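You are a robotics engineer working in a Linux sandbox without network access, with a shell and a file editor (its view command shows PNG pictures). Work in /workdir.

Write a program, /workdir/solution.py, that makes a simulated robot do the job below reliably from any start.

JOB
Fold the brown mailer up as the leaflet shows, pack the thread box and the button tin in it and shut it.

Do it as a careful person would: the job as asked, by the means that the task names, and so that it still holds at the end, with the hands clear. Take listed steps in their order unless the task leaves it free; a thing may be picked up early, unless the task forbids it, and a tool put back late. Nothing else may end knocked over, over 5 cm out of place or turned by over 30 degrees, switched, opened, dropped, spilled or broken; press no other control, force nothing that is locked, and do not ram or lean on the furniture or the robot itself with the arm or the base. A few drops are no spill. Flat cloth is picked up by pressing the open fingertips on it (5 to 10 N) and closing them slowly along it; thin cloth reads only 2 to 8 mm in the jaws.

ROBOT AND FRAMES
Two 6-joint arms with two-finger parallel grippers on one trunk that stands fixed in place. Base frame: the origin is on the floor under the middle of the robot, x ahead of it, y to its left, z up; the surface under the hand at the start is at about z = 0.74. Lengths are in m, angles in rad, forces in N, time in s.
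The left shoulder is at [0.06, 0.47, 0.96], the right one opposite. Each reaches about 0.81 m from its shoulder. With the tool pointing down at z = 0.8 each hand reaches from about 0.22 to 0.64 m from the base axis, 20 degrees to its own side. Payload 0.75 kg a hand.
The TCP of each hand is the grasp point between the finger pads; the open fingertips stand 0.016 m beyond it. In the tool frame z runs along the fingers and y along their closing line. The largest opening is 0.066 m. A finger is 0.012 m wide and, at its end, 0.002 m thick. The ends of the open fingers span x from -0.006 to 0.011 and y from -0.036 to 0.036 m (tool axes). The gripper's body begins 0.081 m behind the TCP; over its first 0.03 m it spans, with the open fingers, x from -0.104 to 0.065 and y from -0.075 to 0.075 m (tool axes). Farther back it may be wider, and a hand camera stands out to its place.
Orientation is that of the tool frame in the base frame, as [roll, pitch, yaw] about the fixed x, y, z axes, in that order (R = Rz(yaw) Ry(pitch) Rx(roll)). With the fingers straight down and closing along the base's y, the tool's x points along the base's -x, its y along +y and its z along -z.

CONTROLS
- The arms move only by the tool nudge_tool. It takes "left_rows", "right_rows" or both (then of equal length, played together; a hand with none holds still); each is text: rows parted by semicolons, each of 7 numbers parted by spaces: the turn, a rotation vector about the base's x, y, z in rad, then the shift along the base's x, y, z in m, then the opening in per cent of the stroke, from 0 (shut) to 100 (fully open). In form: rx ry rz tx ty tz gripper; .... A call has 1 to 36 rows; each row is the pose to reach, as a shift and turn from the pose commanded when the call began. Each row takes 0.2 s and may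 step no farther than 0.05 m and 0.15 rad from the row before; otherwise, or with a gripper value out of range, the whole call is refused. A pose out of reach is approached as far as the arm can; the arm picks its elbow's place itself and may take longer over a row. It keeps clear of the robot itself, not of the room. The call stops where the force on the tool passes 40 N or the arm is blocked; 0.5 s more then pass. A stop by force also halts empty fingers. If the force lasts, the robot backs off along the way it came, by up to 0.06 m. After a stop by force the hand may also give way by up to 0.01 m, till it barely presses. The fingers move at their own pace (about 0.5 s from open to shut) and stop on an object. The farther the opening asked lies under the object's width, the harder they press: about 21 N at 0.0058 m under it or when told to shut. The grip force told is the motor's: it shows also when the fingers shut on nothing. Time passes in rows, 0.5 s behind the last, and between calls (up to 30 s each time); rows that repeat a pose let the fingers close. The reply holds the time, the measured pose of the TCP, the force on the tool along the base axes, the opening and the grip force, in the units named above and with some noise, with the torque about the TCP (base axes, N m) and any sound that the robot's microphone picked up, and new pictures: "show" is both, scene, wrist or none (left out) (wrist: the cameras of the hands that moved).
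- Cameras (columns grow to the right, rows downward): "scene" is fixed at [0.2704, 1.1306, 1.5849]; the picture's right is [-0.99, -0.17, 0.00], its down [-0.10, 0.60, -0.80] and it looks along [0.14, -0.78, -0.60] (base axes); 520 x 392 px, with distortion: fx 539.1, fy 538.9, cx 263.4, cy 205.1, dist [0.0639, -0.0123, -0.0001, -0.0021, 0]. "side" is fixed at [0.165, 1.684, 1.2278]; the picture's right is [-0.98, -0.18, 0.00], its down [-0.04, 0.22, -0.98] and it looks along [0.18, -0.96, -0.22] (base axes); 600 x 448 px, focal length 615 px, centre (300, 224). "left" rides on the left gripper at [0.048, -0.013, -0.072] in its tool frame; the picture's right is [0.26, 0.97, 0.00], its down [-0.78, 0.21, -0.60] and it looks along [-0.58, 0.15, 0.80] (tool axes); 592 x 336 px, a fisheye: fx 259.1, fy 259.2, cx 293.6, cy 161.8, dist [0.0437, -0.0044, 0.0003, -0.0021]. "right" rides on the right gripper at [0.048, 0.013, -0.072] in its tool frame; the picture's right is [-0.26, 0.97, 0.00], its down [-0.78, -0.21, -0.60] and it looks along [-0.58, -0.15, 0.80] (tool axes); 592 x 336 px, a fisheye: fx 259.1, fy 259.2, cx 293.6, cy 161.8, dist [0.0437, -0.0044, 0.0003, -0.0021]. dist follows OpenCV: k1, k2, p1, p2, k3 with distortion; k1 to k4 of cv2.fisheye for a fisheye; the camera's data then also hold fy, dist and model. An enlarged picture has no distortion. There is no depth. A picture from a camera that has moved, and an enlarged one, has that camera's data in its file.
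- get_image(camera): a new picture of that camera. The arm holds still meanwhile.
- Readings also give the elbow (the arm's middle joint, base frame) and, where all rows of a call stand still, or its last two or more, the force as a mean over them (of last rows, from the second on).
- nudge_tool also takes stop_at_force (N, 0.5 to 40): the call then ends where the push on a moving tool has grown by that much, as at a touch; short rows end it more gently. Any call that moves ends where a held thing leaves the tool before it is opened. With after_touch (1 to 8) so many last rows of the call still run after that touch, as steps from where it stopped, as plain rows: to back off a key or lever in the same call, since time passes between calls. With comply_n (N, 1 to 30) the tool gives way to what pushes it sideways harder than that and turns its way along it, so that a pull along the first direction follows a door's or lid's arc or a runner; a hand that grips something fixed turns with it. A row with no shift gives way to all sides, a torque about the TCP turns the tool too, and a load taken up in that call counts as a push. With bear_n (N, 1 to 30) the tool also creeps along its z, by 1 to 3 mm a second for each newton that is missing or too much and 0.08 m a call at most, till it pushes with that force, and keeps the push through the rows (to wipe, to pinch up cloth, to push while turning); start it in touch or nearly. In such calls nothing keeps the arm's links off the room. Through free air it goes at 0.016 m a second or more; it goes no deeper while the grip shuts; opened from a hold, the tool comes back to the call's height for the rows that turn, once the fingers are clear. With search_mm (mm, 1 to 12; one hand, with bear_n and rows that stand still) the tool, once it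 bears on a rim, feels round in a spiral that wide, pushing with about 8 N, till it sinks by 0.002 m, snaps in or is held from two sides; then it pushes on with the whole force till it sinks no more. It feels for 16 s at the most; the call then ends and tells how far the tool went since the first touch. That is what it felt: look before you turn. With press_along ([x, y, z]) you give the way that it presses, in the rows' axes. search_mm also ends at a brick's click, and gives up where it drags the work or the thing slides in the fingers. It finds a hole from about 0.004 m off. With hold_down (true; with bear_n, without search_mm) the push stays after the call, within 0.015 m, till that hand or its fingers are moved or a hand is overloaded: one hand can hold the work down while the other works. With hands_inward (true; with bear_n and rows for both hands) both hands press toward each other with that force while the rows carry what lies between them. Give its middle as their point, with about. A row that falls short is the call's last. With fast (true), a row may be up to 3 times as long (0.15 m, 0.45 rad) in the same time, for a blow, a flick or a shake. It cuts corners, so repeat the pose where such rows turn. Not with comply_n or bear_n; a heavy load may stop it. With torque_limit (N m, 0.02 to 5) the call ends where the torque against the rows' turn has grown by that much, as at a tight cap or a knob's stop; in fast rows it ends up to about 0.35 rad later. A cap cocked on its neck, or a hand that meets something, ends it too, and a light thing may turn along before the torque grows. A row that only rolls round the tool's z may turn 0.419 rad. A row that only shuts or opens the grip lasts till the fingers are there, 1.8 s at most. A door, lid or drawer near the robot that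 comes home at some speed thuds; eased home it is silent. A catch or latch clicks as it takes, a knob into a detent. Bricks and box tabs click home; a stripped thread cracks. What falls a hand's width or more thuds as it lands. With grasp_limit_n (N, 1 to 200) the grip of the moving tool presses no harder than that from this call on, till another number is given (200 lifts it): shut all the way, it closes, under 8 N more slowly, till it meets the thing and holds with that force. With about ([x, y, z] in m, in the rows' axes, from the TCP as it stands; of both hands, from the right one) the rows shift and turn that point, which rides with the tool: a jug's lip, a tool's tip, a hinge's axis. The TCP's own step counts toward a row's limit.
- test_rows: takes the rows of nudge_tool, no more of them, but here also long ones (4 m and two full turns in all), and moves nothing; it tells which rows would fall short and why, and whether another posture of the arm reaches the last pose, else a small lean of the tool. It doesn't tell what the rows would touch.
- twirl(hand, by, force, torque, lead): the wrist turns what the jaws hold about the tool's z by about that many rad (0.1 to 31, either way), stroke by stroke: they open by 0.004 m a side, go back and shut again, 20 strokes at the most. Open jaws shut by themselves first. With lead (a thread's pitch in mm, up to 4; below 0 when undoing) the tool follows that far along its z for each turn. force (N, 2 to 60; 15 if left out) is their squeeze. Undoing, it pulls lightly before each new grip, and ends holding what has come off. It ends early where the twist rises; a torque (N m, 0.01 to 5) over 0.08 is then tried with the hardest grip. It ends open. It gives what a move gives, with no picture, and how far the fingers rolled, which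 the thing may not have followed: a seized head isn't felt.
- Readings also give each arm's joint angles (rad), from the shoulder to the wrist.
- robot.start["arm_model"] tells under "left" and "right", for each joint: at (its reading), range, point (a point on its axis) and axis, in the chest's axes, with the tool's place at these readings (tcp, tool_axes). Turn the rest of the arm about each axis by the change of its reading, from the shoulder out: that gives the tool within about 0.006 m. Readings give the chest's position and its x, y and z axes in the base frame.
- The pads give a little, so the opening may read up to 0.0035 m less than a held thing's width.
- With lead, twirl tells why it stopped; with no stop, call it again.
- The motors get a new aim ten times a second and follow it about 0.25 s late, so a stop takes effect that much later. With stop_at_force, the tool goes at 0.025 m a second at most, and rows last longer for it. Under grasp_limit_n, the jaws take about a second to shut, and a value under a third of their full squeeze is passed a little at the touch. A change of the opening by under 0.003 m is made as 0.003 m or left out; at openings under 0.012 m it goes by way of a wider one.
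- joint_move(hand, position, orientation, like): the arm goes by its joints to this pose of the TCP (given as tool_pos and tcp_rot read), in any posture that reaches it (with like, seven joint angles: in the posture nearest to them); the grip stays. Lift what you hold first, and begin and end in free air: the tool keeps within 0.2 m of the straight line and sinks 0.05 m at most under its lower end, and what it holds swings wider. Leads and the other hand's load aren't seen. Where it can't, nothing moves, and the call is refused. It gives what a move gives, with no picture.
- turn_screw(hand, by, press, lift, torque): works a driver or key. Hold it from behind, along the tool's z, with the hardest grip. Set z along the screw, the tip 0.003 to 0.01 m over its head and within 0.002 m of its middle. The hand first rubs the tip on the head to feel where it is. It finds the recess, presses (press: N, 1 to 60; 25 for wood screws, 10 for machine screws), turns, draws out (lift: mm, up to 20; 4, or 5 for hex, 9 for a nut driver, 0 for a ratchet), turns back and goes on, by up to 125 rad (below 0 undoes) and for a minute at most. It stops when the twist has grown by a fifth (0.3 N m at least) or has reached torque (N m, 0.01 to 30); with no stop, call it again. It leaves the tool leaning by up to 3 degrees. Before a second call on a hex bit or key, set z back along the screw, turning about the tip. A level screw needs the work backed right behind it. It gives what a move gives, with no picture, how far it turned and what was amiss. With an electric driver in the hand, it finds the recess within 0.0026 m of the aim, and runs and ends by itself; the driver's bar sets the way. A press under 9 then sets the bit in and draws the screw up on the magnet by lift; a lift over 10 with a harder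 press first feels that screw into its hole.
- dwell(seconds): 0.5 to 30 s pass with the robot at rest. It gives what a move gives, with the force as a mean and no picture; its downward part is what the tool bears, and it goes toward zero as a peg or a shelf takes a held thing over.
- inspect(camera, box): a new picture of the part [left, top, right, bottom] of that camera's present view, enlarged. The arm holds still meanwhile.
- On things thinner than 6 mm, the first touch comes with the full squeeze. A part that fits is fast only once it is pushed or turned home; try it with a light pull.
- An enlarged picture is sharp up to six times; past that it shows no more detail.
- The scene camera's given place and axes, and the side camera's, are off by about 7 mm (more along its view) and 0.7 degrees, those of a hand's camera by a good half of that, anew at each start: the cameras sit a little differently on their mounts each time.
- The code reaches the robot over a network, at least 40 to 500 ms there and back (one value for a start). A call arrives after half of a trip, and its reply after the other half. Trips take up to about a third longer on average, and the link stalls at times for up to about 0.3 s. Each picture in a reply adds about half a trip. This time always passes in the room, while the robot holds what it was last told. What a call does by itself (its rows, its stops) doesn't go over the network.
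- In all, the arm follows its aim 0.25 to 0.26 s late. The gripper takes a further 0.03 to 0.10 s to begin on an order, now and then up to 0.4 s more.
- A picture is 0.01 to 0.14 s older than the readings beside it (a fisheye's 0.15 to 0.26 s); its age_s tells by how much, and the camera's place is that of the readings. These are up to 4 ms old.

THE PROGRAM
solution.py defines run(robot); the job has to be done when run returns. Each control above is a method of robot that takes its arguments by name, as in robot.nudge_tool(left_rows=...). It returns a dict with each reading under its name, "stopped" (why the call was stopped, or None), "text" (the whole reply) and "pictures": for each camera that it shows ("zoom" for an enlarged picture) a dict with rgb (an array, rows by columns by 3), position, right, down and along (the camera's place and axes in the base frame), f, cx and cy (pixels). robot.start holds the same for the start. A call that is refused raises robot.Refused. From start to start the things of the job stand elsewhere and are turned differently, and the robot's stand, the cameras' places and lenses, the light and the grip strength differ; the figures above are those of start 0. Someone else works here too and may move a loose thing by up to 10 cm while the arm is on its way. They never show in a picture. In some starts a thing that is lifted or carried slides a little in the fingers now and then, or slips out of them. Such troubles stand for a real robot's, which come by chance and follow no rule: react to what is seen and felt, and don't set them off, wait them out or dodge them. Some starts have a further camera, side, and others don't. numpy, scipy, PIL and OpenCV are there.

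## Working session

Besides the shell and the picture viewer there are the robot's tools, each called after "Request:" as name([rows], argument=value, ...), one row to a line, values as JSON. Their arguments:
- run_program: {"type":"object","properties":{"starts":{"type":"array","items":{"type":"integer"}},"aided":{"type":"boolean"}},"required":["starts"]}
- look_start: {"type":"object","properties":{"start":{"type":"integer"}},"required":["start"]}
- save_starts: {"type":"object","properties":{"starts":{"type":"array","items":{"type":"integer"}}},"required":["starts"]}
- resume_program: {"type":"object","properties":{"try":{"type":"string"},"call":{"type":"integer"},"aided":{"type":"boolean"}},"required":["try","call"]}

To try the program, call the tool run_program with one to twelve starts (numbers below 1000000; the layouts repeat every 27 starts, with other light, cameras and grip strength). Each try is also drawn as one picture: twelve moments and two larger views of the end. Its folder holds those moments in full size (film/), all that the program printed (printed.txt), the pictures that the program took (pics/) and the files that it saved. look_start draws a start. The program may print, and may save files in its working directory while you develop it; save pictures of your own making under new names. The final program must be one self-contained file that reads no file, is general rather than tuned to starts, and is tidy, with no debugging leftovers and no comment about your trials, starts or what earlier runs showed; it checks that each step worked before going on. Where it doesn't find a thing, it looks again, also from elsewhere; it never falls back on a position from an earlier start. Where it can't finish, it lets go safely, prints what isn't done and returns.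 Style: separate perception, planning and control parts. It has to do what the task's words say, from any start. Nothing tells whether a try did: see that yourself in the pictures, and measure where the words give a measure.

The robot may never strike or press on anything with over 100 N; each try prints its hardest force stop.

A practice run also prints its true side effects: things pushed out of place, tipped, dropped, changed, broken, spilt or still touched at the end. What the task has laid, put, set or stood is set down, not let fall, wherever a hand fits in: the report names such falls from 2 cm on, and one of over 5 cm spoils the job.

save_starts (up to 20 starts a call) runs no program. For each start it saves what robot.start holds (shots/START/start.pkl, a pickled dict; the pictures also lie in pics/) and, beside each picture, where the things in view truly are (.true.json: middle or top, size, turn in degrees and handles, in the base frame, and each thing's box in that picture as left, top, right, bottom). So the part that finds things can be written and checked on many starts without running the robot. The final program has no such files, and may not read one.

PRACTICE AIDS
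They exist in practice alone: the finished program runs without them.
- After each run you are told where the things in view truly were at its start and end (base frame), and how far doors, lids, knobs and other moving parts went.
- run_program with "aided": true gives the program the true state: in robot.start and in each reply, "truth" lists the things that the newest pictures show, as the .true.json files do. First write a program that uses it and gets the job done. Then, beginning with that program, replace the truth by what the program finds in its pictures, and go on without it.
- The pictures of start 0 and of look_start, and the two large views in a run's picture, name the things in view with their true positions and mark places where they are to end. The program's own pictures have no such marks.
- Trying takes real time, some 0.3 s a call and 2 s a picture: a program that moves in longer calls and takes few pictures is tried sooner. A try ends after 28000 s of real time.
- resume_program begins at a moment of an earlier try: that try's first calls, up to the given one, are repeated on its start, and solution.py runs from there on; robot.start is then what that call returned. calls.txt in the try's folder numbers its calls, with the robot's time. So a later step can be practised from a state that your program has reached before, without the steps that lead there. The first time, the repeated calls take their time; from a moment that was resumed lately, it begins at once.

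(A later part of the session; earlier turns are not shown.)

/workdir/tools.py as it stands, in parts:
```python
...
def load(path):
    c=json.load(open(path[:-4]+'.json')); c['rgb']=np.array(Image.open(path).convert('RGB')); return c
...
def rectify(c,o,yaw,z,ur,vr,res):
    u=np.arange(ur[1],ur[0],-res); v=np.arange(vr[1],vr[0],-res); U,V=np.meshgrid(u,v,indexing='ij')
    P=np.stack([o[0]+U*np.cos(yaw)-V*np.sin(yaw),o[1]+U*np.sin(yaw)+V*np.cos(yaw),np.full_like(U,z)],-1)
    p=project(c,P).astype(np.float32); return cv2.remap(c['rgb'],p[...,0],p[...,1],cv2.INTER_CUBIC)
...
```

View /workdir/v/a.png

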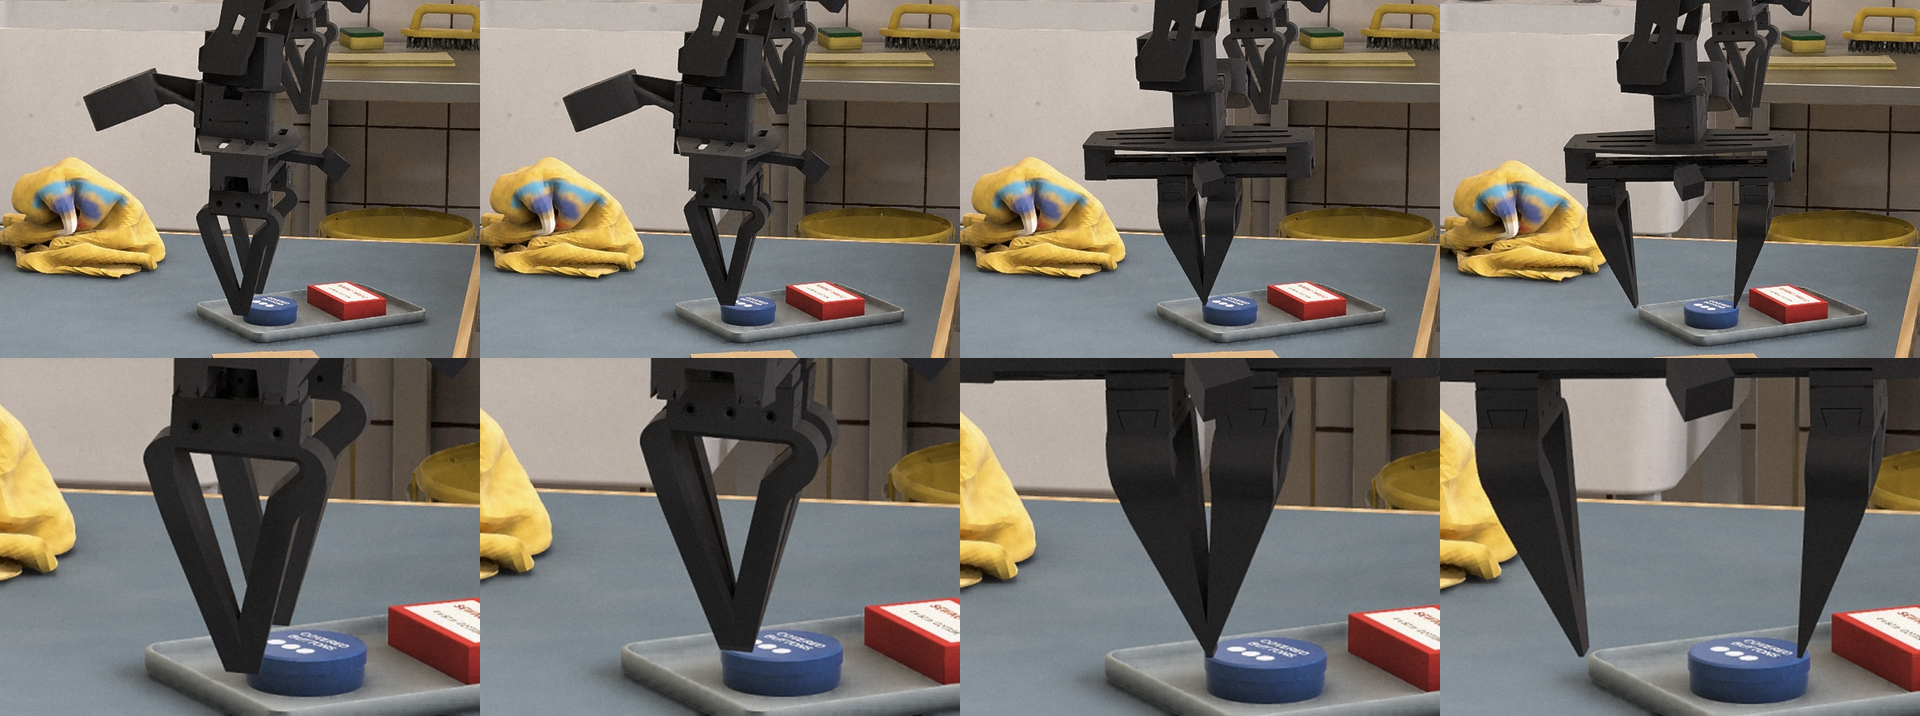

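View /workdir/v/b.png

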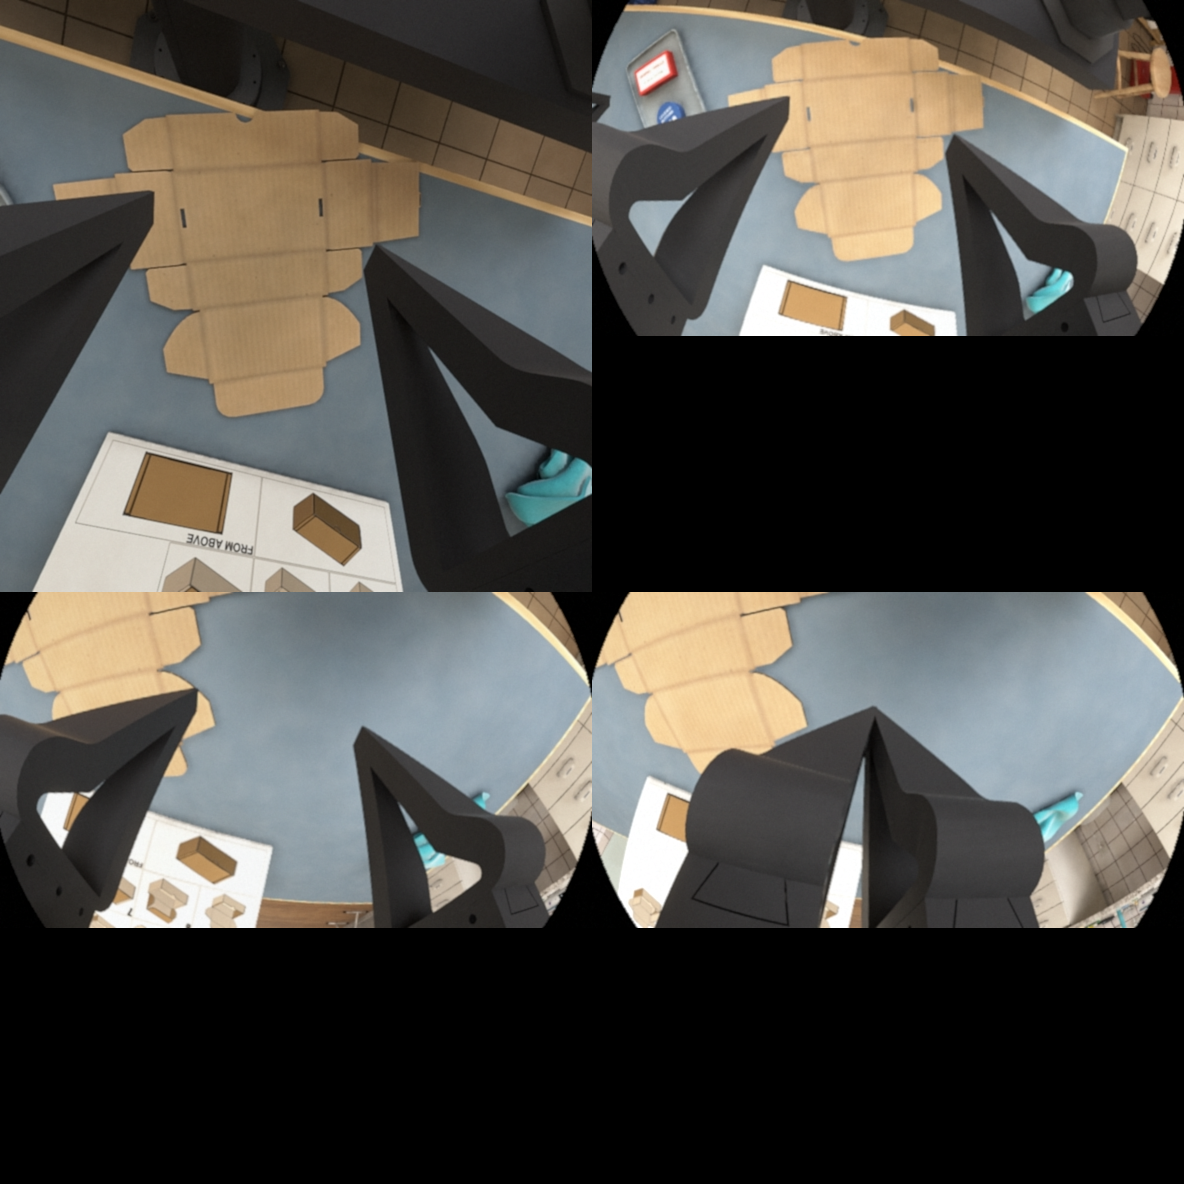

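```bash
cd /workdir; python3 -c "
from tools import *
c=load('runs/003_start0/pics/002_zoom.png')
im=rectify(c,(0.354,0.161),np.radians(18.9),0.743,(-0.13,0.29),(-0.24,0.24),0.0004)
im=im.copy()
for k in range(-24,25,2):
    x=int((0.24-k/100)/0.0004); cv2.line(im,(x,0),(x,10),(255,255,0),1); cv2.putText(im,str(k),(x-8,24),0,0.4,(255,255,0))
for k in range(-12,29,2):
    y=int((0.29-k/100)/0.0004); cv2.line(im,(0,y),(10,y),(255,255,0),1); cv2.putText(im,str(k),(12,y+4),0,0.4,(255,255,0))
Image.fromarray(im).save('v/a.png')
"
```

```text
(no output)
```

View /workdir/v/a.png

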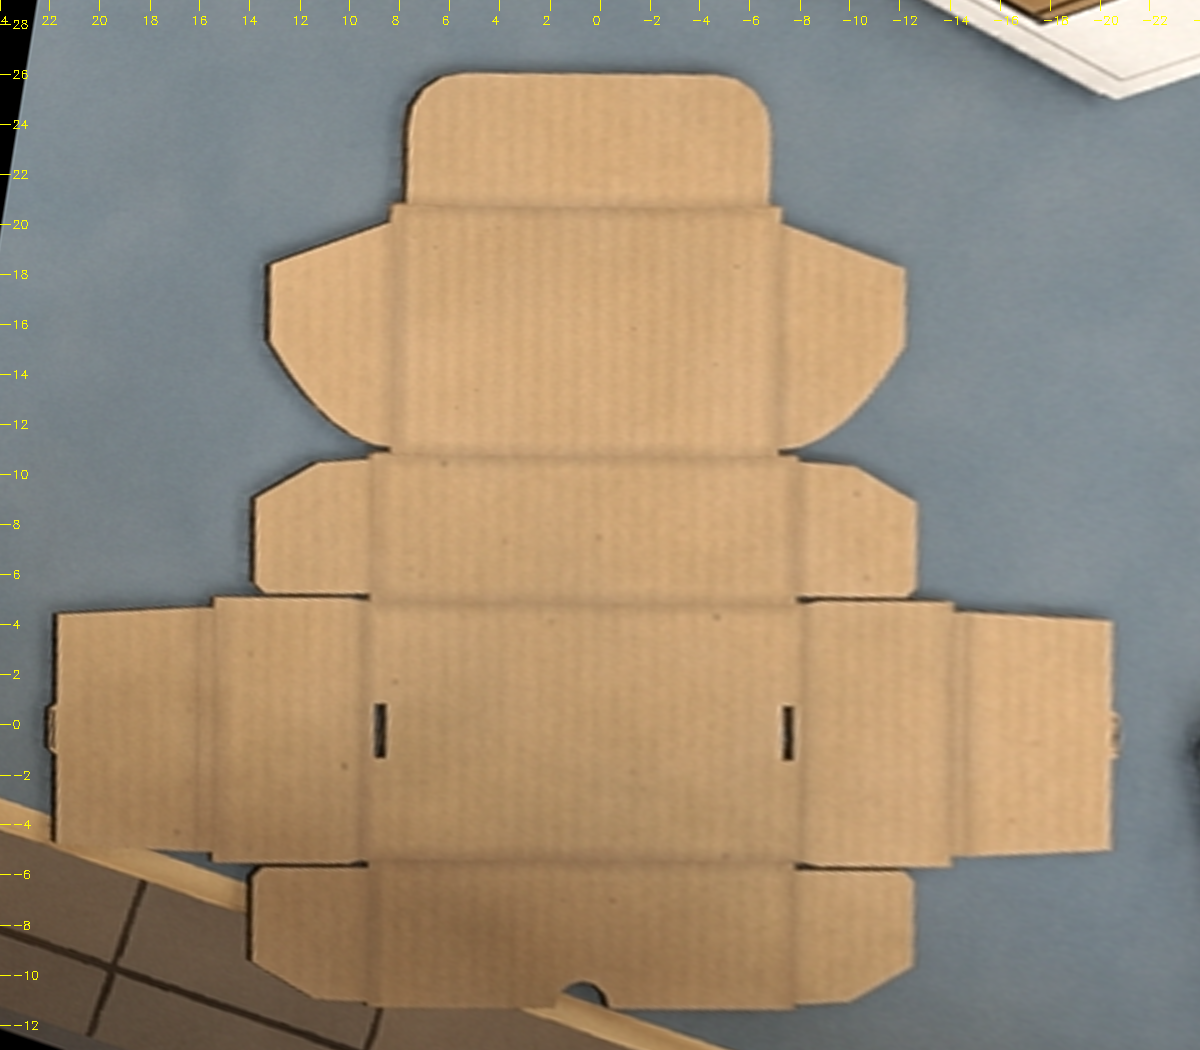

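```bash
cd /workdir
cat > lib0.py <<'E'
import numpy as np, pickle, cv2
from scipy.spatial.transform import Rotation as Rot
LOG=[]
def pose(R,p):
    T=np.eye(4); T[:3,:3]=R; T[:3,3]=p; return T
def rv(v): return Rot.from_rotvec(v).as_matrix()
def logR(R): return Rot.from_matrix(R).as_rotvec()
def reading(r,h): return pose(Rot.from_euler('xyz',r[h+'_tcp_rot']).as_matrix(),r[h+'_tool_pos'])
DOWN=np.diag([-1.,1,-1])
class Bot:
    def __init__(s,robot):
        s.robot=robot; s.r=robot.start; s.cmd={h:reading(s.r,h) for h in('left','right')}; s.grip={h:100*min(1,s.r[h+'_gripper_width']/.066) for h in s.cmd}
        s.note('start')
    def note(s,tag,r=None,**kw):
        r=r or s.r
        LOG.append(dict(tag=tag,cmd={h:T.copy() for h,T in s.cmd.items()},r={k:v for k,v in r.items() if k!='pictures'},pics={k:{a:b for a,b in v.items() if a!='rgb'} for k,v in r.get('pictures',{}).items()},**kw))
        pickle.dump(LOG,open('log.pkl','wb'))
    def move(s,h,Ts,grip=None,step=.03,turn=.12,hold=0,**kw):
        if not isinstance(Ts,list): Ts=[Ts]
        if grip is not None: s.grip[h]=grip
        path=[]; A=s.cmd[h]
        for B in Ts:
            w=logR(B[:3,:3]@A[:3,:3].T); d=B[:3,3]-A[:3,3]
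            n=max(1,int(np.ceil(max(np.linalg.norm(d)/step,np.linalg.norm(w)/turn))))
            path+=[pose(rv(w*k/n)@A[:3,:3],A[:3,3]+d*k/n) for k in range(1,n+1)]; A=B
        path+=[A]*hold
        for i in range(0,len(path),36):
            C=s.cmd[h]
            rows=';'.join(' '.join('%.5f'%x for x in [*logR(T[:3,:3]@C[:3,:3].T),*(T[:3,3]-C[:3,3]),s.grip[h]]) for T in path[i:i+36])
            s.r=s.robot.nudge_tool(**{h+'_rows':rows},**kw); s.cmd[h]=path[i:i+36][-1]
            s.note('move',hand=h)
            if s.r['stopped']: print('stopped',s.r['stopped']); break
        return s.r
    def look(s,cam):
        r=s.robot.get_image(camera=cam); s.note('look',r,cam=cam); return r['pictures'][cam]
E
cat > exp.py <<'E'
def run(robot):
    b=Bot(robot); rng=np.random.default_rng(0)
    m=[t for t in robot.start['truth'] if t['name']=='brown mailer'][0]; c=np.array(m['centre'])
    for h,sg in(('left',1),('right',-1)):
        o='right' if h=='left' else 'left'
        b.move(o,pose(DOWN,[.33,-.36*sg,1.0]),step=.045)
        sh=np.array([.06,.47*sg]); 
        for k in range(18):
            tgt=c+[rng.uniform(-.03,.1),rng.uniform(-.03,.08)*sg,0]
            d=tgt[:2]-sh; az=np.arctan2(d[1],d[0])+rng.uniform(-.6,.6)
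            tilt=rng.uniform(0,.6)+(.3 if h=='right' else 0)
            roll=rng.uniform(-1.8,1.8)
            R=rv([0,0,az])@rv([0,-tilt,0])@DOWN@rv([0,0,roll])
            p=tgt-R@np.array([-.58,0,.8])*0-R[:,2]*rng.uniform(.07,.2)
            T=pose(R,p)
            b.move(h,T,step=.04,turn=.14); b.look(h)
            if k%6==5:
                for dv in([.02,0,0],[-.02,0,0],[0,0,.02],[0,0,-.02]):
                    b.move(h,[pose(R,p+dv),T]); b.look(h)
        b.move(h,pose(DOWN,[.33,.36*sg,1.0]),step=.045)
E
cat lib0.py exp.py > solution.py
```

```text
(no output)
```

Request:
run_program(starts=[20], aided=true)

```text
start 20: the program ran to its end; ended at 157 s after 124 calls; force stops 0; side effects: none; picture: runs/006_start20/film.png
truly, at the start (base frame, m): brown mailer middle [0.335, 0.095, 0.741], turned -80.0 degrees; thread box middle [0.421, -0.202, 0.753], turned 24.0 degrees; brown mailer inside top [0.339, 0.095, 0.743], turned -80.0 degrees; button tin middle [0.461, -0.277, 0.752], turned 38.0 degrees; brown mailer back wall middle [0.415, 0.109, 0.741], turned to -0.0 degrees (shut 90.0, open 0.0); brown mailer front wall middle [0.256, 0.08, 0.741], turned to -0.0 degrees (shut 90.0, open 0.0); brown mailer left outer wall middle [0.314, 0.211, 0.741], turned to -0.0 degrees (shut 90.0, open 0.0); brown mailer right outer wall middle [0.356, -0.022, 0.741], turned to -0.0 degrees (shut 90.0, open 0.0); brown mailer left back ear middle [0.394, 0.214, 0.741], turned to 0.0 degrees (shut 90.0, open 0.0); brown mailer left front ear middle [0.238, 0.186, 0.741], turned to -0.0 degrees (shut 90.0, open 0.0); brown mailer right back ear middle [0.432, 0.003, 0.741], turned to 0.0 degrees (shut 90.0, open 0.0); brown mailer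 right front ear middle [0.276, -0.025, 0.741], turned to -0.0 degrees (shut 90.0, open 0.0); brown mailer left wall top middle [0.308, 0.243, 0.741], turned to -0.0 degrees (shut 90.0, open 0.0); brown mailer right wall top middle [0.362, -0.054, 0.741], turned to -0.0 degrees (shut 90.0, open 0.0); brown mailer lid middle [0.493, 0.123, 0.741], turned to -0.0 degrees (shut 90.0, open 0.0); brown mailer left inner wall middle [0.303, 0.275, 0.741], turned to -0.0 degrees (shut 90.0, open 0.0)
truly, at the end (base frame, m): brown mailer middle [0.314, 0.017, 0.742], turned -95.0 degrees; thread box middle [0.417, -0.213, 0.753], turned 29.0 degrees; brown mailer inside top [0.318, 0.017, 0.743], turned -95.0 degrees; button tin middle [0.463, -0.285, 0.752], turned 43.0 degrees; brown mailer left outer wall middle [0.323, 0.135, 0.742], turned to 0.5 degrees (shut 90.0, open 0.0); brown mailer left wall top middle [0.326, 0.167, 0.742], turned to 0.0 degrees (shut 90.0, open 0.0); brown mailer left front ear middle [0.243, 0.13, 0.742], turned to 0.0 degrees (shut 90.0, open 0.0); brown mailer left inner wall middle [0.328, 0.199, 0.742], turned to -0.0 degrees (shut 90.0, open 0.0); brown mailer left back ear middle [0.402, 0.118, 0.742], turned to 0.0 degrees (shut 90.0, open 0.0); brown mailer front wall middle [0.233, 0.023, 0.742], turned to 0.2 degrees (shut 90.0, open 0.0); brown mailer back wall middle [0.395, 0.011, 0.742], turned to 0.1 degrees (shut 90.0, open 0.0); brown mailer left lid wing middle [0.482, 0.102, 0.742], turned to 0.0 degrees (shut 90.0, open 0.0); brown mailer lid middle [0.474, 0.004, 0.742], turned to 0.3 degrees (shut 90.0, open 0.0); brown mailer right front ear middle [0.226, -0.084, 0.742], turned to 0.0 degrees (shut 90.0, open 0.0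); brown mailer right outer wall middle [0.304, -0.101, 0.742], turned to -0.0 degrees (shut 90.0, open 0.0); brown mailer right back ear middle [0.385, -0.096, 0.742], turned to 0.0 degrees (shut 90.0, open 0.0)
truly, parts that move: brown mailer back wall turns from 90 (shut) to 0 (open) degrees: -0 at the start, -0 to 0.1 on the way, 0.1 at the end; brown mailer front wall turns from 90 (shut) to 0 (open) degrees: -0 at the start, -0 to 0.2 on the way, 0.2 at the end; brown mailer left outer wall turns from 90 (shut) to 0 (open) degrees: -0 at the start, -0 to 1.5 on the way, 0.5 at the end; brown mailer right outer wall turns from 90 (shut) to 0 (open) degrees: -0 at the start, -0 to -0 on the way, -0 at the end; brown mailer left back ear turns from 90 (shut) to 0 (open) degrees: 0 at the start, 0 to 0 on the way, 0 at the end; brown mailer left front ear turns from 90 (shut) to 0 (open) degrees: -0 at the start, -0 to -0 on the way, 0 at the end; brown mailer right back ear turns from 90 (shut) to 0 (open) degrees: 0 at the start, 0 to 0 on the way, 0 at the end; brown mailer right front ear turns from 90 (shut) to 0 (open) degrees: -0 at the start, -0 to -0 on the way, 0 at the end
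```

```bash
cd /workdir; ls runs; ls runs/*start20; ls runs/*start20/pics | head -12
```

```text
003_start0
004_start0
005_start0
006_start20
calls.txt
film
film.png
log.pkl
pics
printed.txt
solution.py
000_left.json
000_left.png
000_right.json
000_right.png
000_scene.json
000_scene.png
000_side.json
000_side.png
004_left.json
004_left.png
006_left.json
006_left.png
```

```bash
cd /workdir; python3 -c "
from lib0 import *
np.set_printoptions(precision=1,suppress=True,linewidth=200)
L=pickle.load(open('runs/006_start20/log.pkl','rb'))
print(L[2]['r'].keys())
for i,e in enumerate(L):
    if e['tag']=='look':
        h=e['cam']; T=reading(e['r'],h) if h+'_tool_pos' in e['r'] else reading(L[i-1]['r'],h); C=e['cmd'][h]
        m=[t for t in e['r'].get('truth',[]) if t['name']=='brown mailer']
        print(i,h[0],(C[:3,3]*1000).round(),'dp',(T[:3,3]-C[:3,3])*1000,'dr',np.degrees(logR(T[:3,:3]@C[:3,:3].T)),m and m[0]['centre'][:2])
print(L[5]['r']['text'])
print(L[4]['r']['text'])
"
```

```text
dict_keys(['stopped', 'text', 't', 'left_tool_pos', 'left_tcp_rot', 'left_ft_force', 'left_torque', 'left_gripper_width', 'left_grip_force', 'left_joint angles', 'left_elbow', 'right_tool_pos', 'right_tcp_rot', 'right_ft_force', 'right_torque', 'right_gripper_width', 'right_grip_force', 'right_joint angles', 'right_elbow', "left joints allow a turn about the tool's z of", 'chest position', 'chest axes', 'truth'])
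3 l [387.  97. 930.] dp [-2.1  1.5  1.3] dr [1.4 2.2 0.2] [0.335, 0.095]
5 l [356. 170. 801.] dp [ 1.  -0.7  7.2] dr [-0.3  1.9  0.2] [0.335, 0.095]
7 l [404.  77. 881.] dp [-1.9  4.5 -1.1] dr [0.4 1.8 0. ] [0.335, 0.095]
9 l [343. 123. 895.] dp [-2.3  0.1 -7.1] dr [1.3 2.2 0.1] [0.335, 0.095]
11 l [302. 128. 870.] dp [ 0.2 -0.3  5.8] dr [-0.7  0.7 -0.5] [0.335, 0.095]
13 l [380. 152. 841.] dp [-3.2  4.7  1.8] dr [ 0.1  1.1 -0.4] [0.335, 0.095]
15 l [380. 152. 841.] dp [-2.1  3.4 -5.8] dr [ 0.4  1.9 -0.5] [0.335, 0.095]
17 l [380. 152. 841.] dp [-4.8  2.4  2.1] dr [-0.2  1.5 -0.2] [0.335, 0.095]
19 l [380. 152. 841.] dp [-2.6  1.   5.4] dr [-0.3  1.2 -0.5] [0.335, 0.095]
21 l [380. 152. 841.] dp [-5.   2.6 -6.4] dr [ 0.4  2.3 -0.3] [0.335, 0.095]
23 l [345. 169. 850.] dp [-2.7  6.1 -2.9] dr [ 0.5  1.1 -0.1] [0.335, 0.095]
25 l [340. 166. 871.] dp [-2.4 -0.2 -1.4] dr [ 0.2  0.4 -0.6] [0.335, 0.095]
27 l [306. 162. 818.] dp [-2.   4.5  4.3] dr [0.2 1.7 0.4] [0.335, 0.095]
29 l [329. 111. 809.] dp [0.1 1.  6.7] dr [-0.7 -0.1  0.1] [0.335, 0.095]
31 l [349. 140. 889.] dp [-5.1  2.9 -6.7] dr [0.5 1.7 0.2] [0.335, 0.095]
33 l [324. 179. 931.] dp [-1.5  3.1 -5.4] dr [0.6 2.5 0.4] [0.335, 0.095]
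35 l [324. 179. 931.] dp [ 0.9  1.6 -1.6] dr [ 0.3  2.  -0.1] [0.335, 0.095]
37 l [324. 179. 931.] dp [-3.3  2.4  4.2] dr [-0.2  1.5 -0. ] [0.335, 0.095]
39 l [324. 179. 931.] dp [-1.2  0.4  8.1] dr [-0.5  1.3 -0.1] [0.335, 0.095]
41 l [324. 179. 931.] dp [-3.3  2.7 -3.2] dr [ 0.3  2.  -0. ] [0.335, 0.095]
43 l [327. 205. 934.] dp [-1.5 -0.2  1.1] dr [ 0.1  1.9 -0.8] [0.335, 0.095]
45 l [383. 138. 906.] dp [-3.   5.8  1.4] dr [-0.4  0.8 -0.1] [0.335, 0.095]
47 l [285. 193. 881.] dp [-0.   2.4  1.4] dr [ 0.7 -0.3  0.6] [0.335, 0.095]
49 l [397. 263. 910.] dp [-18.1  -7.1  -2.1] dr [  7.5  -7.  -17.4] [0.335, 0.095]
51 l [280. 189. 829.] dp [100.   65.4  79.9] dr [  46.9  -47.6 -154.1] [0.335, 0.095]
53 l [376. 218. 922.] dp [98.6 64.3 74.2] dr [  -4.4  -47.5 -160. ] [0.335, 0.095]
55 l [376. 218. 922.] dp [105.   65.8  68.3] dr [  -5.7  -46.7 -160.1] [0.335, 0.095]
57 l [376. 218. 922.] dp [98.7 63.2 76.9] dr [  -4.4  -47.4 -160.7] [0.335, 0.095]
59 l [376. 218. 922.] dp [102.   65.6  81.9] dr [  -3.9  -47.8 -160.7] [0.335, 0.095]
61 l [376. 218. 922.] dp [99.6 66.6 74.3] dr [  -4.8  -47.2 -160.4] [0.335, 0.095]
65 r [303.  23. 809.] dp [-2.1 -7.  -2.3] dr [-0.5  0.3 -0.1] [0.335, 0.095]
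67 r [402.  42. 815.] dp [-0.9 -5.3 -4.1] dr [-0.1 -0.1 -0.3] [0.335, 0.095]
69 r [354.  17. 823.] dp [ -4.7  -3.8 -13.9] dr [-1.7  1.8  0.6] [0.335, 0.095]
71 r [366.  66. 867.] dp [-2.3 -4.4 -3.5] dr [-0.3 -0.4  0.2] [0.335, 0.095]
73 r [352.  10. 870.] dp [ -2.8  -2.2 -13.8] dr [-1.7  0.1 -0.2] [0.335, 0.095]
75 r [402.  37. 811.] dp [-3.  -7.6 -3.7] dr [-1.   0.1 -0.2] [0.335, 0.095]
77 r [402.  37. 811.] dp [ -2.4  -4.4 -11.7] dr [-1.   0.2 -0.5] [0.335, 0.095]
79 r [402.  37. 811.] dp [ -3.6  -7.1 -10.7] dr [-0.9 -0.1 -0.4] [0.335, 0.095]
81 r [402.  37. 811.] dp [-3.4 -6.8 -6.9] dr [-1.   0.1 -0.5] [0.335, 0.095]
83 r [402.  37. 811.] dp [ -3.9  -7.6 -18.3] dr [-1.4  0.4 -0.7] [0.335, 0.095]
85 r [245. -34. 866.] dp [-1.6 -2.6 -8. ] dr [-0.4  0.8  0.6] [0.335, 0.095]
87 r [224.  23. 865.] dp [-0.1 -5.8 -2.5] dr [-0.4  0.5  0.5] [0.335, 0.095]
89 r [422.  70. 860.] dp [-0.2 -2.6 -4.8] dr [-0.4  1.6  0.1] [0.335, 0.095]
91 r [349. -65. 902.] dp [ -1.8  -1.4 -12.7] dr [-1.2  2.3  0.6] [0.335, 0.095]
93 r [368.  16. 800.] dp [ -6.8 -29.2  35.5] dr [-7.6  2.9 13.7] [0.335, 0.095]
95 r [367. -82. 848.] dp [ -7.1  68.2 -14.4] dr [-46.5 -78.6  80.6] [0.335, 0.095]
97 r [367. -82. 848.] dp [ -8.1  67.2 -21.6] dr [-46.4 -77.9  81.5] [0.335, 0.095]
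99 r [367. -82. 848.] dp [-12.3  64.9 -25.1] dr [-46.4 -77.4  81.5] [0.335, 0.095]
101 r [367. -82. 848.] dp [-11.5  66.8 -13.1] dr [-46.3 -78.4  80.4] [0.335, 0.095]
103 r [367. -82. 848.] dp [-13.9  65.2 -28.3] dr [-46.6 -77.5  81.4] [0.335, 0.095]
105 r [367.  65. 811.] dp [-15.   65.1 -20. ] dr [-74.1 -36.4  90.1] [0.335, 0.095]
107 r [319. -50. 851.] dp [ 16.3 139.6 -60.2] dr [-19.  -35.1  15.1] [0.335, 0.092]
109 r [382.  13. 877.] dp [ 18.8 141.2 -47.1] dr [ 17.3 -33.   17.7] [0.335, 0.092]
111 r [404.  34. 828.] dp [ -2.5 124.8  -6.6] dr [ 33.5  78.4 -85.8] [0.335, 0.092]
113 r [381.   3. 898.] dp [ 20.  154.8 -74.3] dr [ 16.2 -99.  137.8] [0.335, 0.092]
115 r [261.  37. 831.] dp [ 28.9 157.2 -60.8] dr [-55.7 -96.7 126.4] [0.335, 0.092]
117 r [261.  37. 831.] dp [ 28.6 157.5 -60.5] dr [-56.4 -97.3 126.4] [0.335, 0.092]
119 r [261.  37. 831.] dp [ 25.  155.6 -60.5] dr [-56.5 -97.3 126.8] [0.335, 0.092]
121 r [261.  37. 831.] dp [ 22.8 155.  -61. ] dr [-56.  -97.3 127.5] [0.336, 0.092]
123 r [261.  37. 831.] dp [ 23.2 158.4 -61.8] dr [-56.2 -97.5 126.4] [0.335, 0.094]
taken
t: 9.0
left_tool_pos: [0.3571, 0.1696, 0.8078]
left_tcp_rot: [2.653, 0.241, 1.22]
left_ft_force: [1.2, -1.6, 2.7]
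left_torque: [0.05, 0.08, 0.03]
left_gripper_width: 0.066
left_grip_force: 0.1
left_joint angles: [0.798, 0.318, 0.0, 2.224, -0.222, 0.061, -0.846]
left_elbow: [0.1647, 0.363, 1.2261]
right_tool_pos: [0.3305, -0.3593, 1.001]
right_tcp_rot: [-3.14, -0.005, 3.14]
right_ft_force: [6.2, 1.8, 0.8]
right_torque: [-0.09, 0.19, -0.01]
right_gripper_width: 0.066
right_grip_force: 0.1
right_joint angles: [0.389, -0.194, 0.0, 1.984, 0.0, 1.358, 0.389]
right_elbow: [0.061, -0.4699, 1.266]
left joints allow a turn about the tool's z of: [2.618, -4.189]
chest position: [-0.0001, 0.0, 0.9599]
chest axes: [[1.0, 0.0, 0.0], [0.0, 1.0, 0.0], [0.0, 0.0, 1.0]]
```

```bash
cd /workdir; cat > kin.py <<'E'
from lib0 import *
J6=[0,1,3,4,5,6]
class Kin:
    def __init__(s,start,h):
        m=start['arm_model'][h]; ax=np.array(start['chest axes']); o=np.array(start['chest position'])
        s.q0=np.array(m['at'])[J6]; s.rng=np.array(m['range'])[J6]
        s.pt=np.array(m['point'])[J6]@ax+o; s.ax=np.array(m['axis'])[J6]@ax; s.ax/=np.linalg.norm(s.ax,axis=1)[:,None]
        R=(np.array(m['tool_axes'])@ax).T; u,_,vt=np.linalg.svd(R)
        s.T0=pose(u@vt,np.array(m['tcp'])@ax+o)
    def fk(s,q,full=False):
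        T=np.eye(4); A=[];P=[]
        for i in range(6):
            A.append(T[:3,:3]@s.ax[i]); P.append(T[:3,:3]@s.pt[i]+T[:3,3])
            R=rv(s.ax[i]*(q[i]-s.q0[i])); T=T@pose(R,s.pt[i]-R@s.pt[i])
        T=T@s.T0
        if not full: return T
        A=np.array(A);P=np.array(P)
        return T,np.vstack([np.cross(A,T[:3,3]-P).T,A.T]),A,P
    def ik(s,T,q,n=30):
        q=q.copy()
        for _ in range(n):
            F,J,_,_=s.fk(q,True); e=np.r_[T[:3,3]-F[:3,3],logR(T[:3,:3]@F[:3,:3].T)]
            if np.abs(e).max()<1e-6: break
            q+=J.T@np.linalg.solve(J@J.T+1e-6*np.eye(6),e)
        return q
E
python3 -c "
from kin import *
np.set_printoptions(precision=1,suppress=True,linewidth=200)
L=pickle.load(open('runs/006_start20/log.pkl','rb'))
for i in (48,92):
    print([l for l in L[i]['r']['text'].split('\n') if not l.startswith(('left_','right_','chest'))],L[i]['r']['stopped'],L[i]['r']['left_joint angles'],L[i]['r']['right_joint angles'])
K={h:Kin(L[0]['r'],h) for h in('left','right')}
for i,e in enumerate(L):
    if e['tag']=='look' and (i<48 or 62<i<92):
        h=e['cam']; T=reading(e['r'],h); C=e['cmd'][h]; q=np.array(e['r'][h+'_joint angles'])[J6]
        F=K[h].fk(q); qc=K[h].ik(C,q); q1=np.array(L[i-1]['r'][h+'_joint angles'])[J6]
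        print(i,h[0],np.degrees(q).round(),'fkerr',(F[:3,3]-T[:3,3])*1000,'q-qc',(q-qc)*1000,'drift',((q-q1)*1000).round(), e['r'][h+'_ft_force'])
"
```

```text
['t: 66.5', 'left hand out of reach, approached as far as the arm can: row 17 (row 17: joint 6 at its end (1 is at the shoulder); short by 0.003 m and 0.07 rad)', "left joints allow a turn about the tool's z of: [6.109, 0.0]"] None [0.429, 0.049, 0.0, 2.115, 0.476, 0.738, 3.053] [0.387, -0.201, 0.0, 1.986, 0.002, 1.356, 0.387]
['t: 121.6', "right hand out of reach, approached as far as the arm can: row 5 (row 5: the arm can't take that pose from this posture; short by 0.022 m and 0.14 rad)", "right joints allow a turn about the tool's z of: [5.236, -3.665]"] None [0.122, 0.297, 0.0, 1.316, 0.363, 1.712, 3.053] [0.986, 0.51, 0.0, 1.85, 0.291, 0.019, -1.019]Traceback (most recent call last):
  File "<string>", line 10, in <module>
    h=e['cam']; T=reading(e['r'],h); C=e['cmd'][h]; q=np.array(e['r'][h+'_joint angles'])[J6]
                  ~~~~~~~^^^^^^^^^^
  File "/workdir/lib0.py", line 8, in reading
    def reading(r,h): return pose(Rot.from_euler('xyz',r[h+'_tcp_rot']).as_matrix(),r[h+'_tool_pos'])
                                                       ~^^^^^^^^^^^^^^
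KeyError: 'left_tcp_rot'
```

```bash
cd /workdir; python3 -c "
from kin import *
np.set_printoptions(precision=1,suppress=True,linewidth=200)
L=pickle.load(open('runs/006_start20/log.pkl','rb'))
print(L[5]['r'].keys(), L[5]['r']['text'][:200])
K={h:Kin(L[0]['r'],h) for h in('left','right')}
for i,e in enumerate(L):
    if e['tag']=='look' and (i<48 or 62<i<92):
        h=e['cam']; r=L[i-1]['r']; T=reading(r,h); C=e['cmd'][h]; q=np.array(r[h+'_joint angles'])[J6]
        F=K[h].fk(q); qc=K[h].ik(C,q); pc=e['pics'][h]
        Cm=np.linalg.inv(T)@pose(np.array([pc['right'],pc['down'],pc['along']]).T,pc['position'])
        print(i,h[0],np.degrees(q).round().astype(int),'fk',(F[:3,3]-T[:3,3])*1000,'q-qc',((q-qc)*1000).round().astype(int),'cam',Cm[:3,3]*1000, r[h+'_ft_force'])
"
```

```text
dict_keys(['stopped', 'text', 'taken', 'truth']) taken
3 l [ 48  31  69   1  81 -97] fk [-0.3 -0.3 -0.1] q-qc [ -3  22 -41  11  63  -1] cam [ 48.  -12.  -73.5] [-9.1, 8.6, -2.2]
5 l [ 46  18 127 -13   3 -48] fk [-0.5 -0.3 -0.5] q-qc [  -12   -18   -18  1261    20 -1256] cam [ 47.9 -11.8 -72.8] [1.2, -1.6, 2.7]
7 l [ 49  34  74  -1  67 -58] fk [ 0.5 -0.   0.2] q-qc [-11   3  -3  20  25 -17] cam [ 46.9 -11.6 -74.4] [-6.6, 8.2, 0.0]
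9 l [ 50  23  92   4  64 -71] fk [-0.4 -0.2 -0.5] q-qc [ -2  31 -23  16  35  -3] cam [ 47.6 -12.6 -73. ] [7.1, -7.0, -3.5]
11 l [ 66  11 120 -47  35  50] fk [-0.4 -0.1 -0.4] q-qc [ -9 -19   0  39  -9 -47] cam [ 47.8 -12.7 -73.2] [1.7, -3.1, 0.5]
13 l [ 38  19 113  28  32 -62] fk [ 0.  -0.3 -0.1] q-qc [-11 -10   6  13  28 -20] cam [ 46.7 -13.1 -72.6] [-6.4, 4.6, 1.8]
15 l [ 38  20 112  29  32 -62] fk [-0.2 -0.4  0. ] q-qc [-12  16  -8  20  33 -27] cam [ 47.5 -13.3 -72.9] [8.2, -5.0, -4.1]
17 l [ 39  19 113  29  32 -62] fk [ 0.1 -0.1 -0.1] q-qc [ -7 -10   6  22  28 -18] cam [ 47.4 -12.9 -72.7] [-7.2, 4.6, 1.3]
19 l [ 39  19 112  28  32 -61] fk [-0.4 -0.2  0.2] q-qc [ -7 -12  -6  13  40 -13] cam [ 47.3 -12.9 -72.4] [-1.4, 1.1, 3.2]
21 l [ 39  20 112  29  32 -62] fk [-0.4  0.2 -0.4] q-qc [ -7  14  -1  20  31 -20] cam [ 47.8 -13.2 -73. ] [1.4, -2.1, -6.4]
23 l [ 49  16 112  -9  43  26] fk [-0.3  0.4 -0. ] q-qc [-11  -4  15  19   5 -25] cam [ 48.1 -13.2 -73.5] [-0.5, 0.6, -3.2]
25 l [ 45   7 127  21  18  25] fk [-0.2  0.4 -0.5] q-qc [  1   2   1   9  10 -17] cam [ 48.4 -13.9 -73. ] [5.6, -7.0, -3.8]
27 l [ 52  18 115  -3  40 -54] fk [-0.  -0.4  0.3] q-qc [-14 -13  -2  40  35 -38] cam [ 47.8 -12.2 -73.2] [-4.8, 6.7, 1.0]
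29 l [ 52  20 119  11  13  41] fk [ 0.2 -0.1  0.4] q-qc [ -4 -21   8  19   4 -19] cam [ 48.5 -13.9 -72.5] [2.0, -0.6, 3.7]
31 l [ 43  14 109  19  43  -7] fk [-0.1 -0.1  0.3] q-qc [ -3   7  12  19   9 -10] cam [ 48.1 -13.3 -73.4] [0.4, -1.0, -6.0]
33 l [ 47  10 104   2  65 -38] fk [-0.1 -0.4 -0.2] q-qc [-15  20  -7  28  25 -20] cam [ 48.1 -13.1 -74.1] [-0.2, 0.6, -5.1]
35 l [ 47  10 103   2  65 -38] fk [-0.4 -0.1 -0.2] q-qc [-16  18 -18  26  31 -27] cam [ 48.3 -13.4 -73.6] [6.9, -7.8, -0.2]
37 l [ 47   8 104   2  65 -38] fk [-0.  -0.5  0.2] q-qc [ -9  -8  -4  25  27 -18] cam [ 47.8 -12.7 -73.3] [-5.6, 6.2, -1.9]
39 l [ 47   8 103   2  66 -38] fk [-0.4 -0.4 -0.5] q-qc [ -9  -6 -18  25  36 -20] cam [ 47.6 -13.1 -72.9] [1.7, -0.9, 2.6]
41 l [ 47   9 104   2  65 -38] fk [-0.5 -0.3 -0.1] q-qc [ -9   9   0  25  22 -20] cam [ 47.6 -13.  -73.4] [-1.8, 1.1, -3.2]
43 l [ 44   0 116   2  51 -27] fk [ 0.1 -0.3  0.1] q-qc [-10   8 -18  33  34 -39] cam [ 47.7 -13.4 -72.8] [7.2, -5.9, 0.2]
45 l [ 48  15 102  -8  48  20] fk [-0.5  0.1 -0.3] q-qc [ -9 -20  24  21  -2 -22] cam [ 47.8 -13.3 -73. ] [-4.5, 5.9, -0.6]
47 l [ 58  -3 138 -42  21 142] fk [-0.1 -0.1 -0.1] q-qc [  7  -5   0 -14  22  20] cam [ 48.8 -12.8 -73. ] [4.9, -6.3, -2.0]
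65 r [63 38 85  5 40 33] fk [ 0.  -0.2 -0.1] q-qc [ -3 -13  32   2 -10  -1] cam [ 48.1  13.1 -72. ] [-3.4, -8.0, 3.0]
67 r [53 52 58 13 55 30] fk [-0.5 -0.2  0.1] q-qc [ -3 -16  46   2 -27  -7] cam [ 48.5  12.6 -72.6] [-8.8, -12.1, 0.9]
69 r [  50   40   87   45   37 -126] fk [ 0.4 -0.3 -0.4] q-qc [ -3  28  -8 -11  27  12] cam [ 49.1  13.1 -72.5] [5.8, 9.3, -5.8]
71 r [ 65  43  65 -19  50  60] fk [-0.2  0.1  0.7] q-qc [  3 -15  40 -16 -21  13] cam [ 48.4  13.3 -72.7] [-5.5, -12.0, 0.5]
73 r [ 63  32  89 -21  32 102] fk [-0.3  0.2  0. ] q-qc [  9  24   2 -30   6  29] cam [ 48.5  11.6 -72.5] [5.1, 11.5, -3.7]
75 r [55 41 85  9 17 59] fk [-0.3  0.2 -0.2] q-qc [  0 -12  31 -27  -6  22] cam [ 48.3  13.2 -71.9] [-5.7, -6.0, 2.7]
77 r [55 43 84  8 17 60] fk [-0.4 -0.3 -0.8] q-qc [  3  13  15 -36 -13  38] cam [ 49.   12.3 -72.4] [5.4, 6.7, -3.2]
79 r [55 42 85  8 16 61] fk [-0.3 -0.5 -0.3] q-qc [  3   1  35 -44 -25  43] cam [ 48.   12.8 -72.6] [-4.2, -5.6, -0.4]
81 r [55 42 85  8 17 61] fk [-0.1  0.2  0.2] q-qc [  3  -5  29 -44 -13  43] cam [ 48.4  12.7 -72.4] [-3.8, -5.5, 2.3]
83 r [55 43 85  8 16 61] fk [-0.4 -0.1 -0.5] q-qc [  3  18  28 -39 -25  43] cam [ 48.3  12.  -72.5] [1.2, 1.7, -5.9]
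85 r [ 81  21 115 -72  36  93] fk [ 0.3 -0.3  0.4] q-qc [ -4   7  15 -12 -20  11] cam [ 49.   12.3 -72.6] [1.5, 8.8, -5.6]
87 r [ 81  25 104 -54  33  39] fk [-0.1  0.  -0. ] q-qc [ -6 -11  25   3 -17  -8] cam [ 48.8  13.2 -72.6] [-2.3, -8.0, 1.6]
89 r [ 53  63  27  11  75 -56] fk [-0.1 -0.1  0.4] q-qc [ -8  18 -23  17  26  -4] cam [ 48.7  13.4 -72.4] [-8.1, -9.6, 0.7]
91 r [ 49  20 100  22  39 -89] fk [-0.1  0.3  0.1] q-qc [ -7  33 -14  21  30 -21] cam [ 48.4  13.2 -72.6] [8.5, 8.2, -3.5]
```

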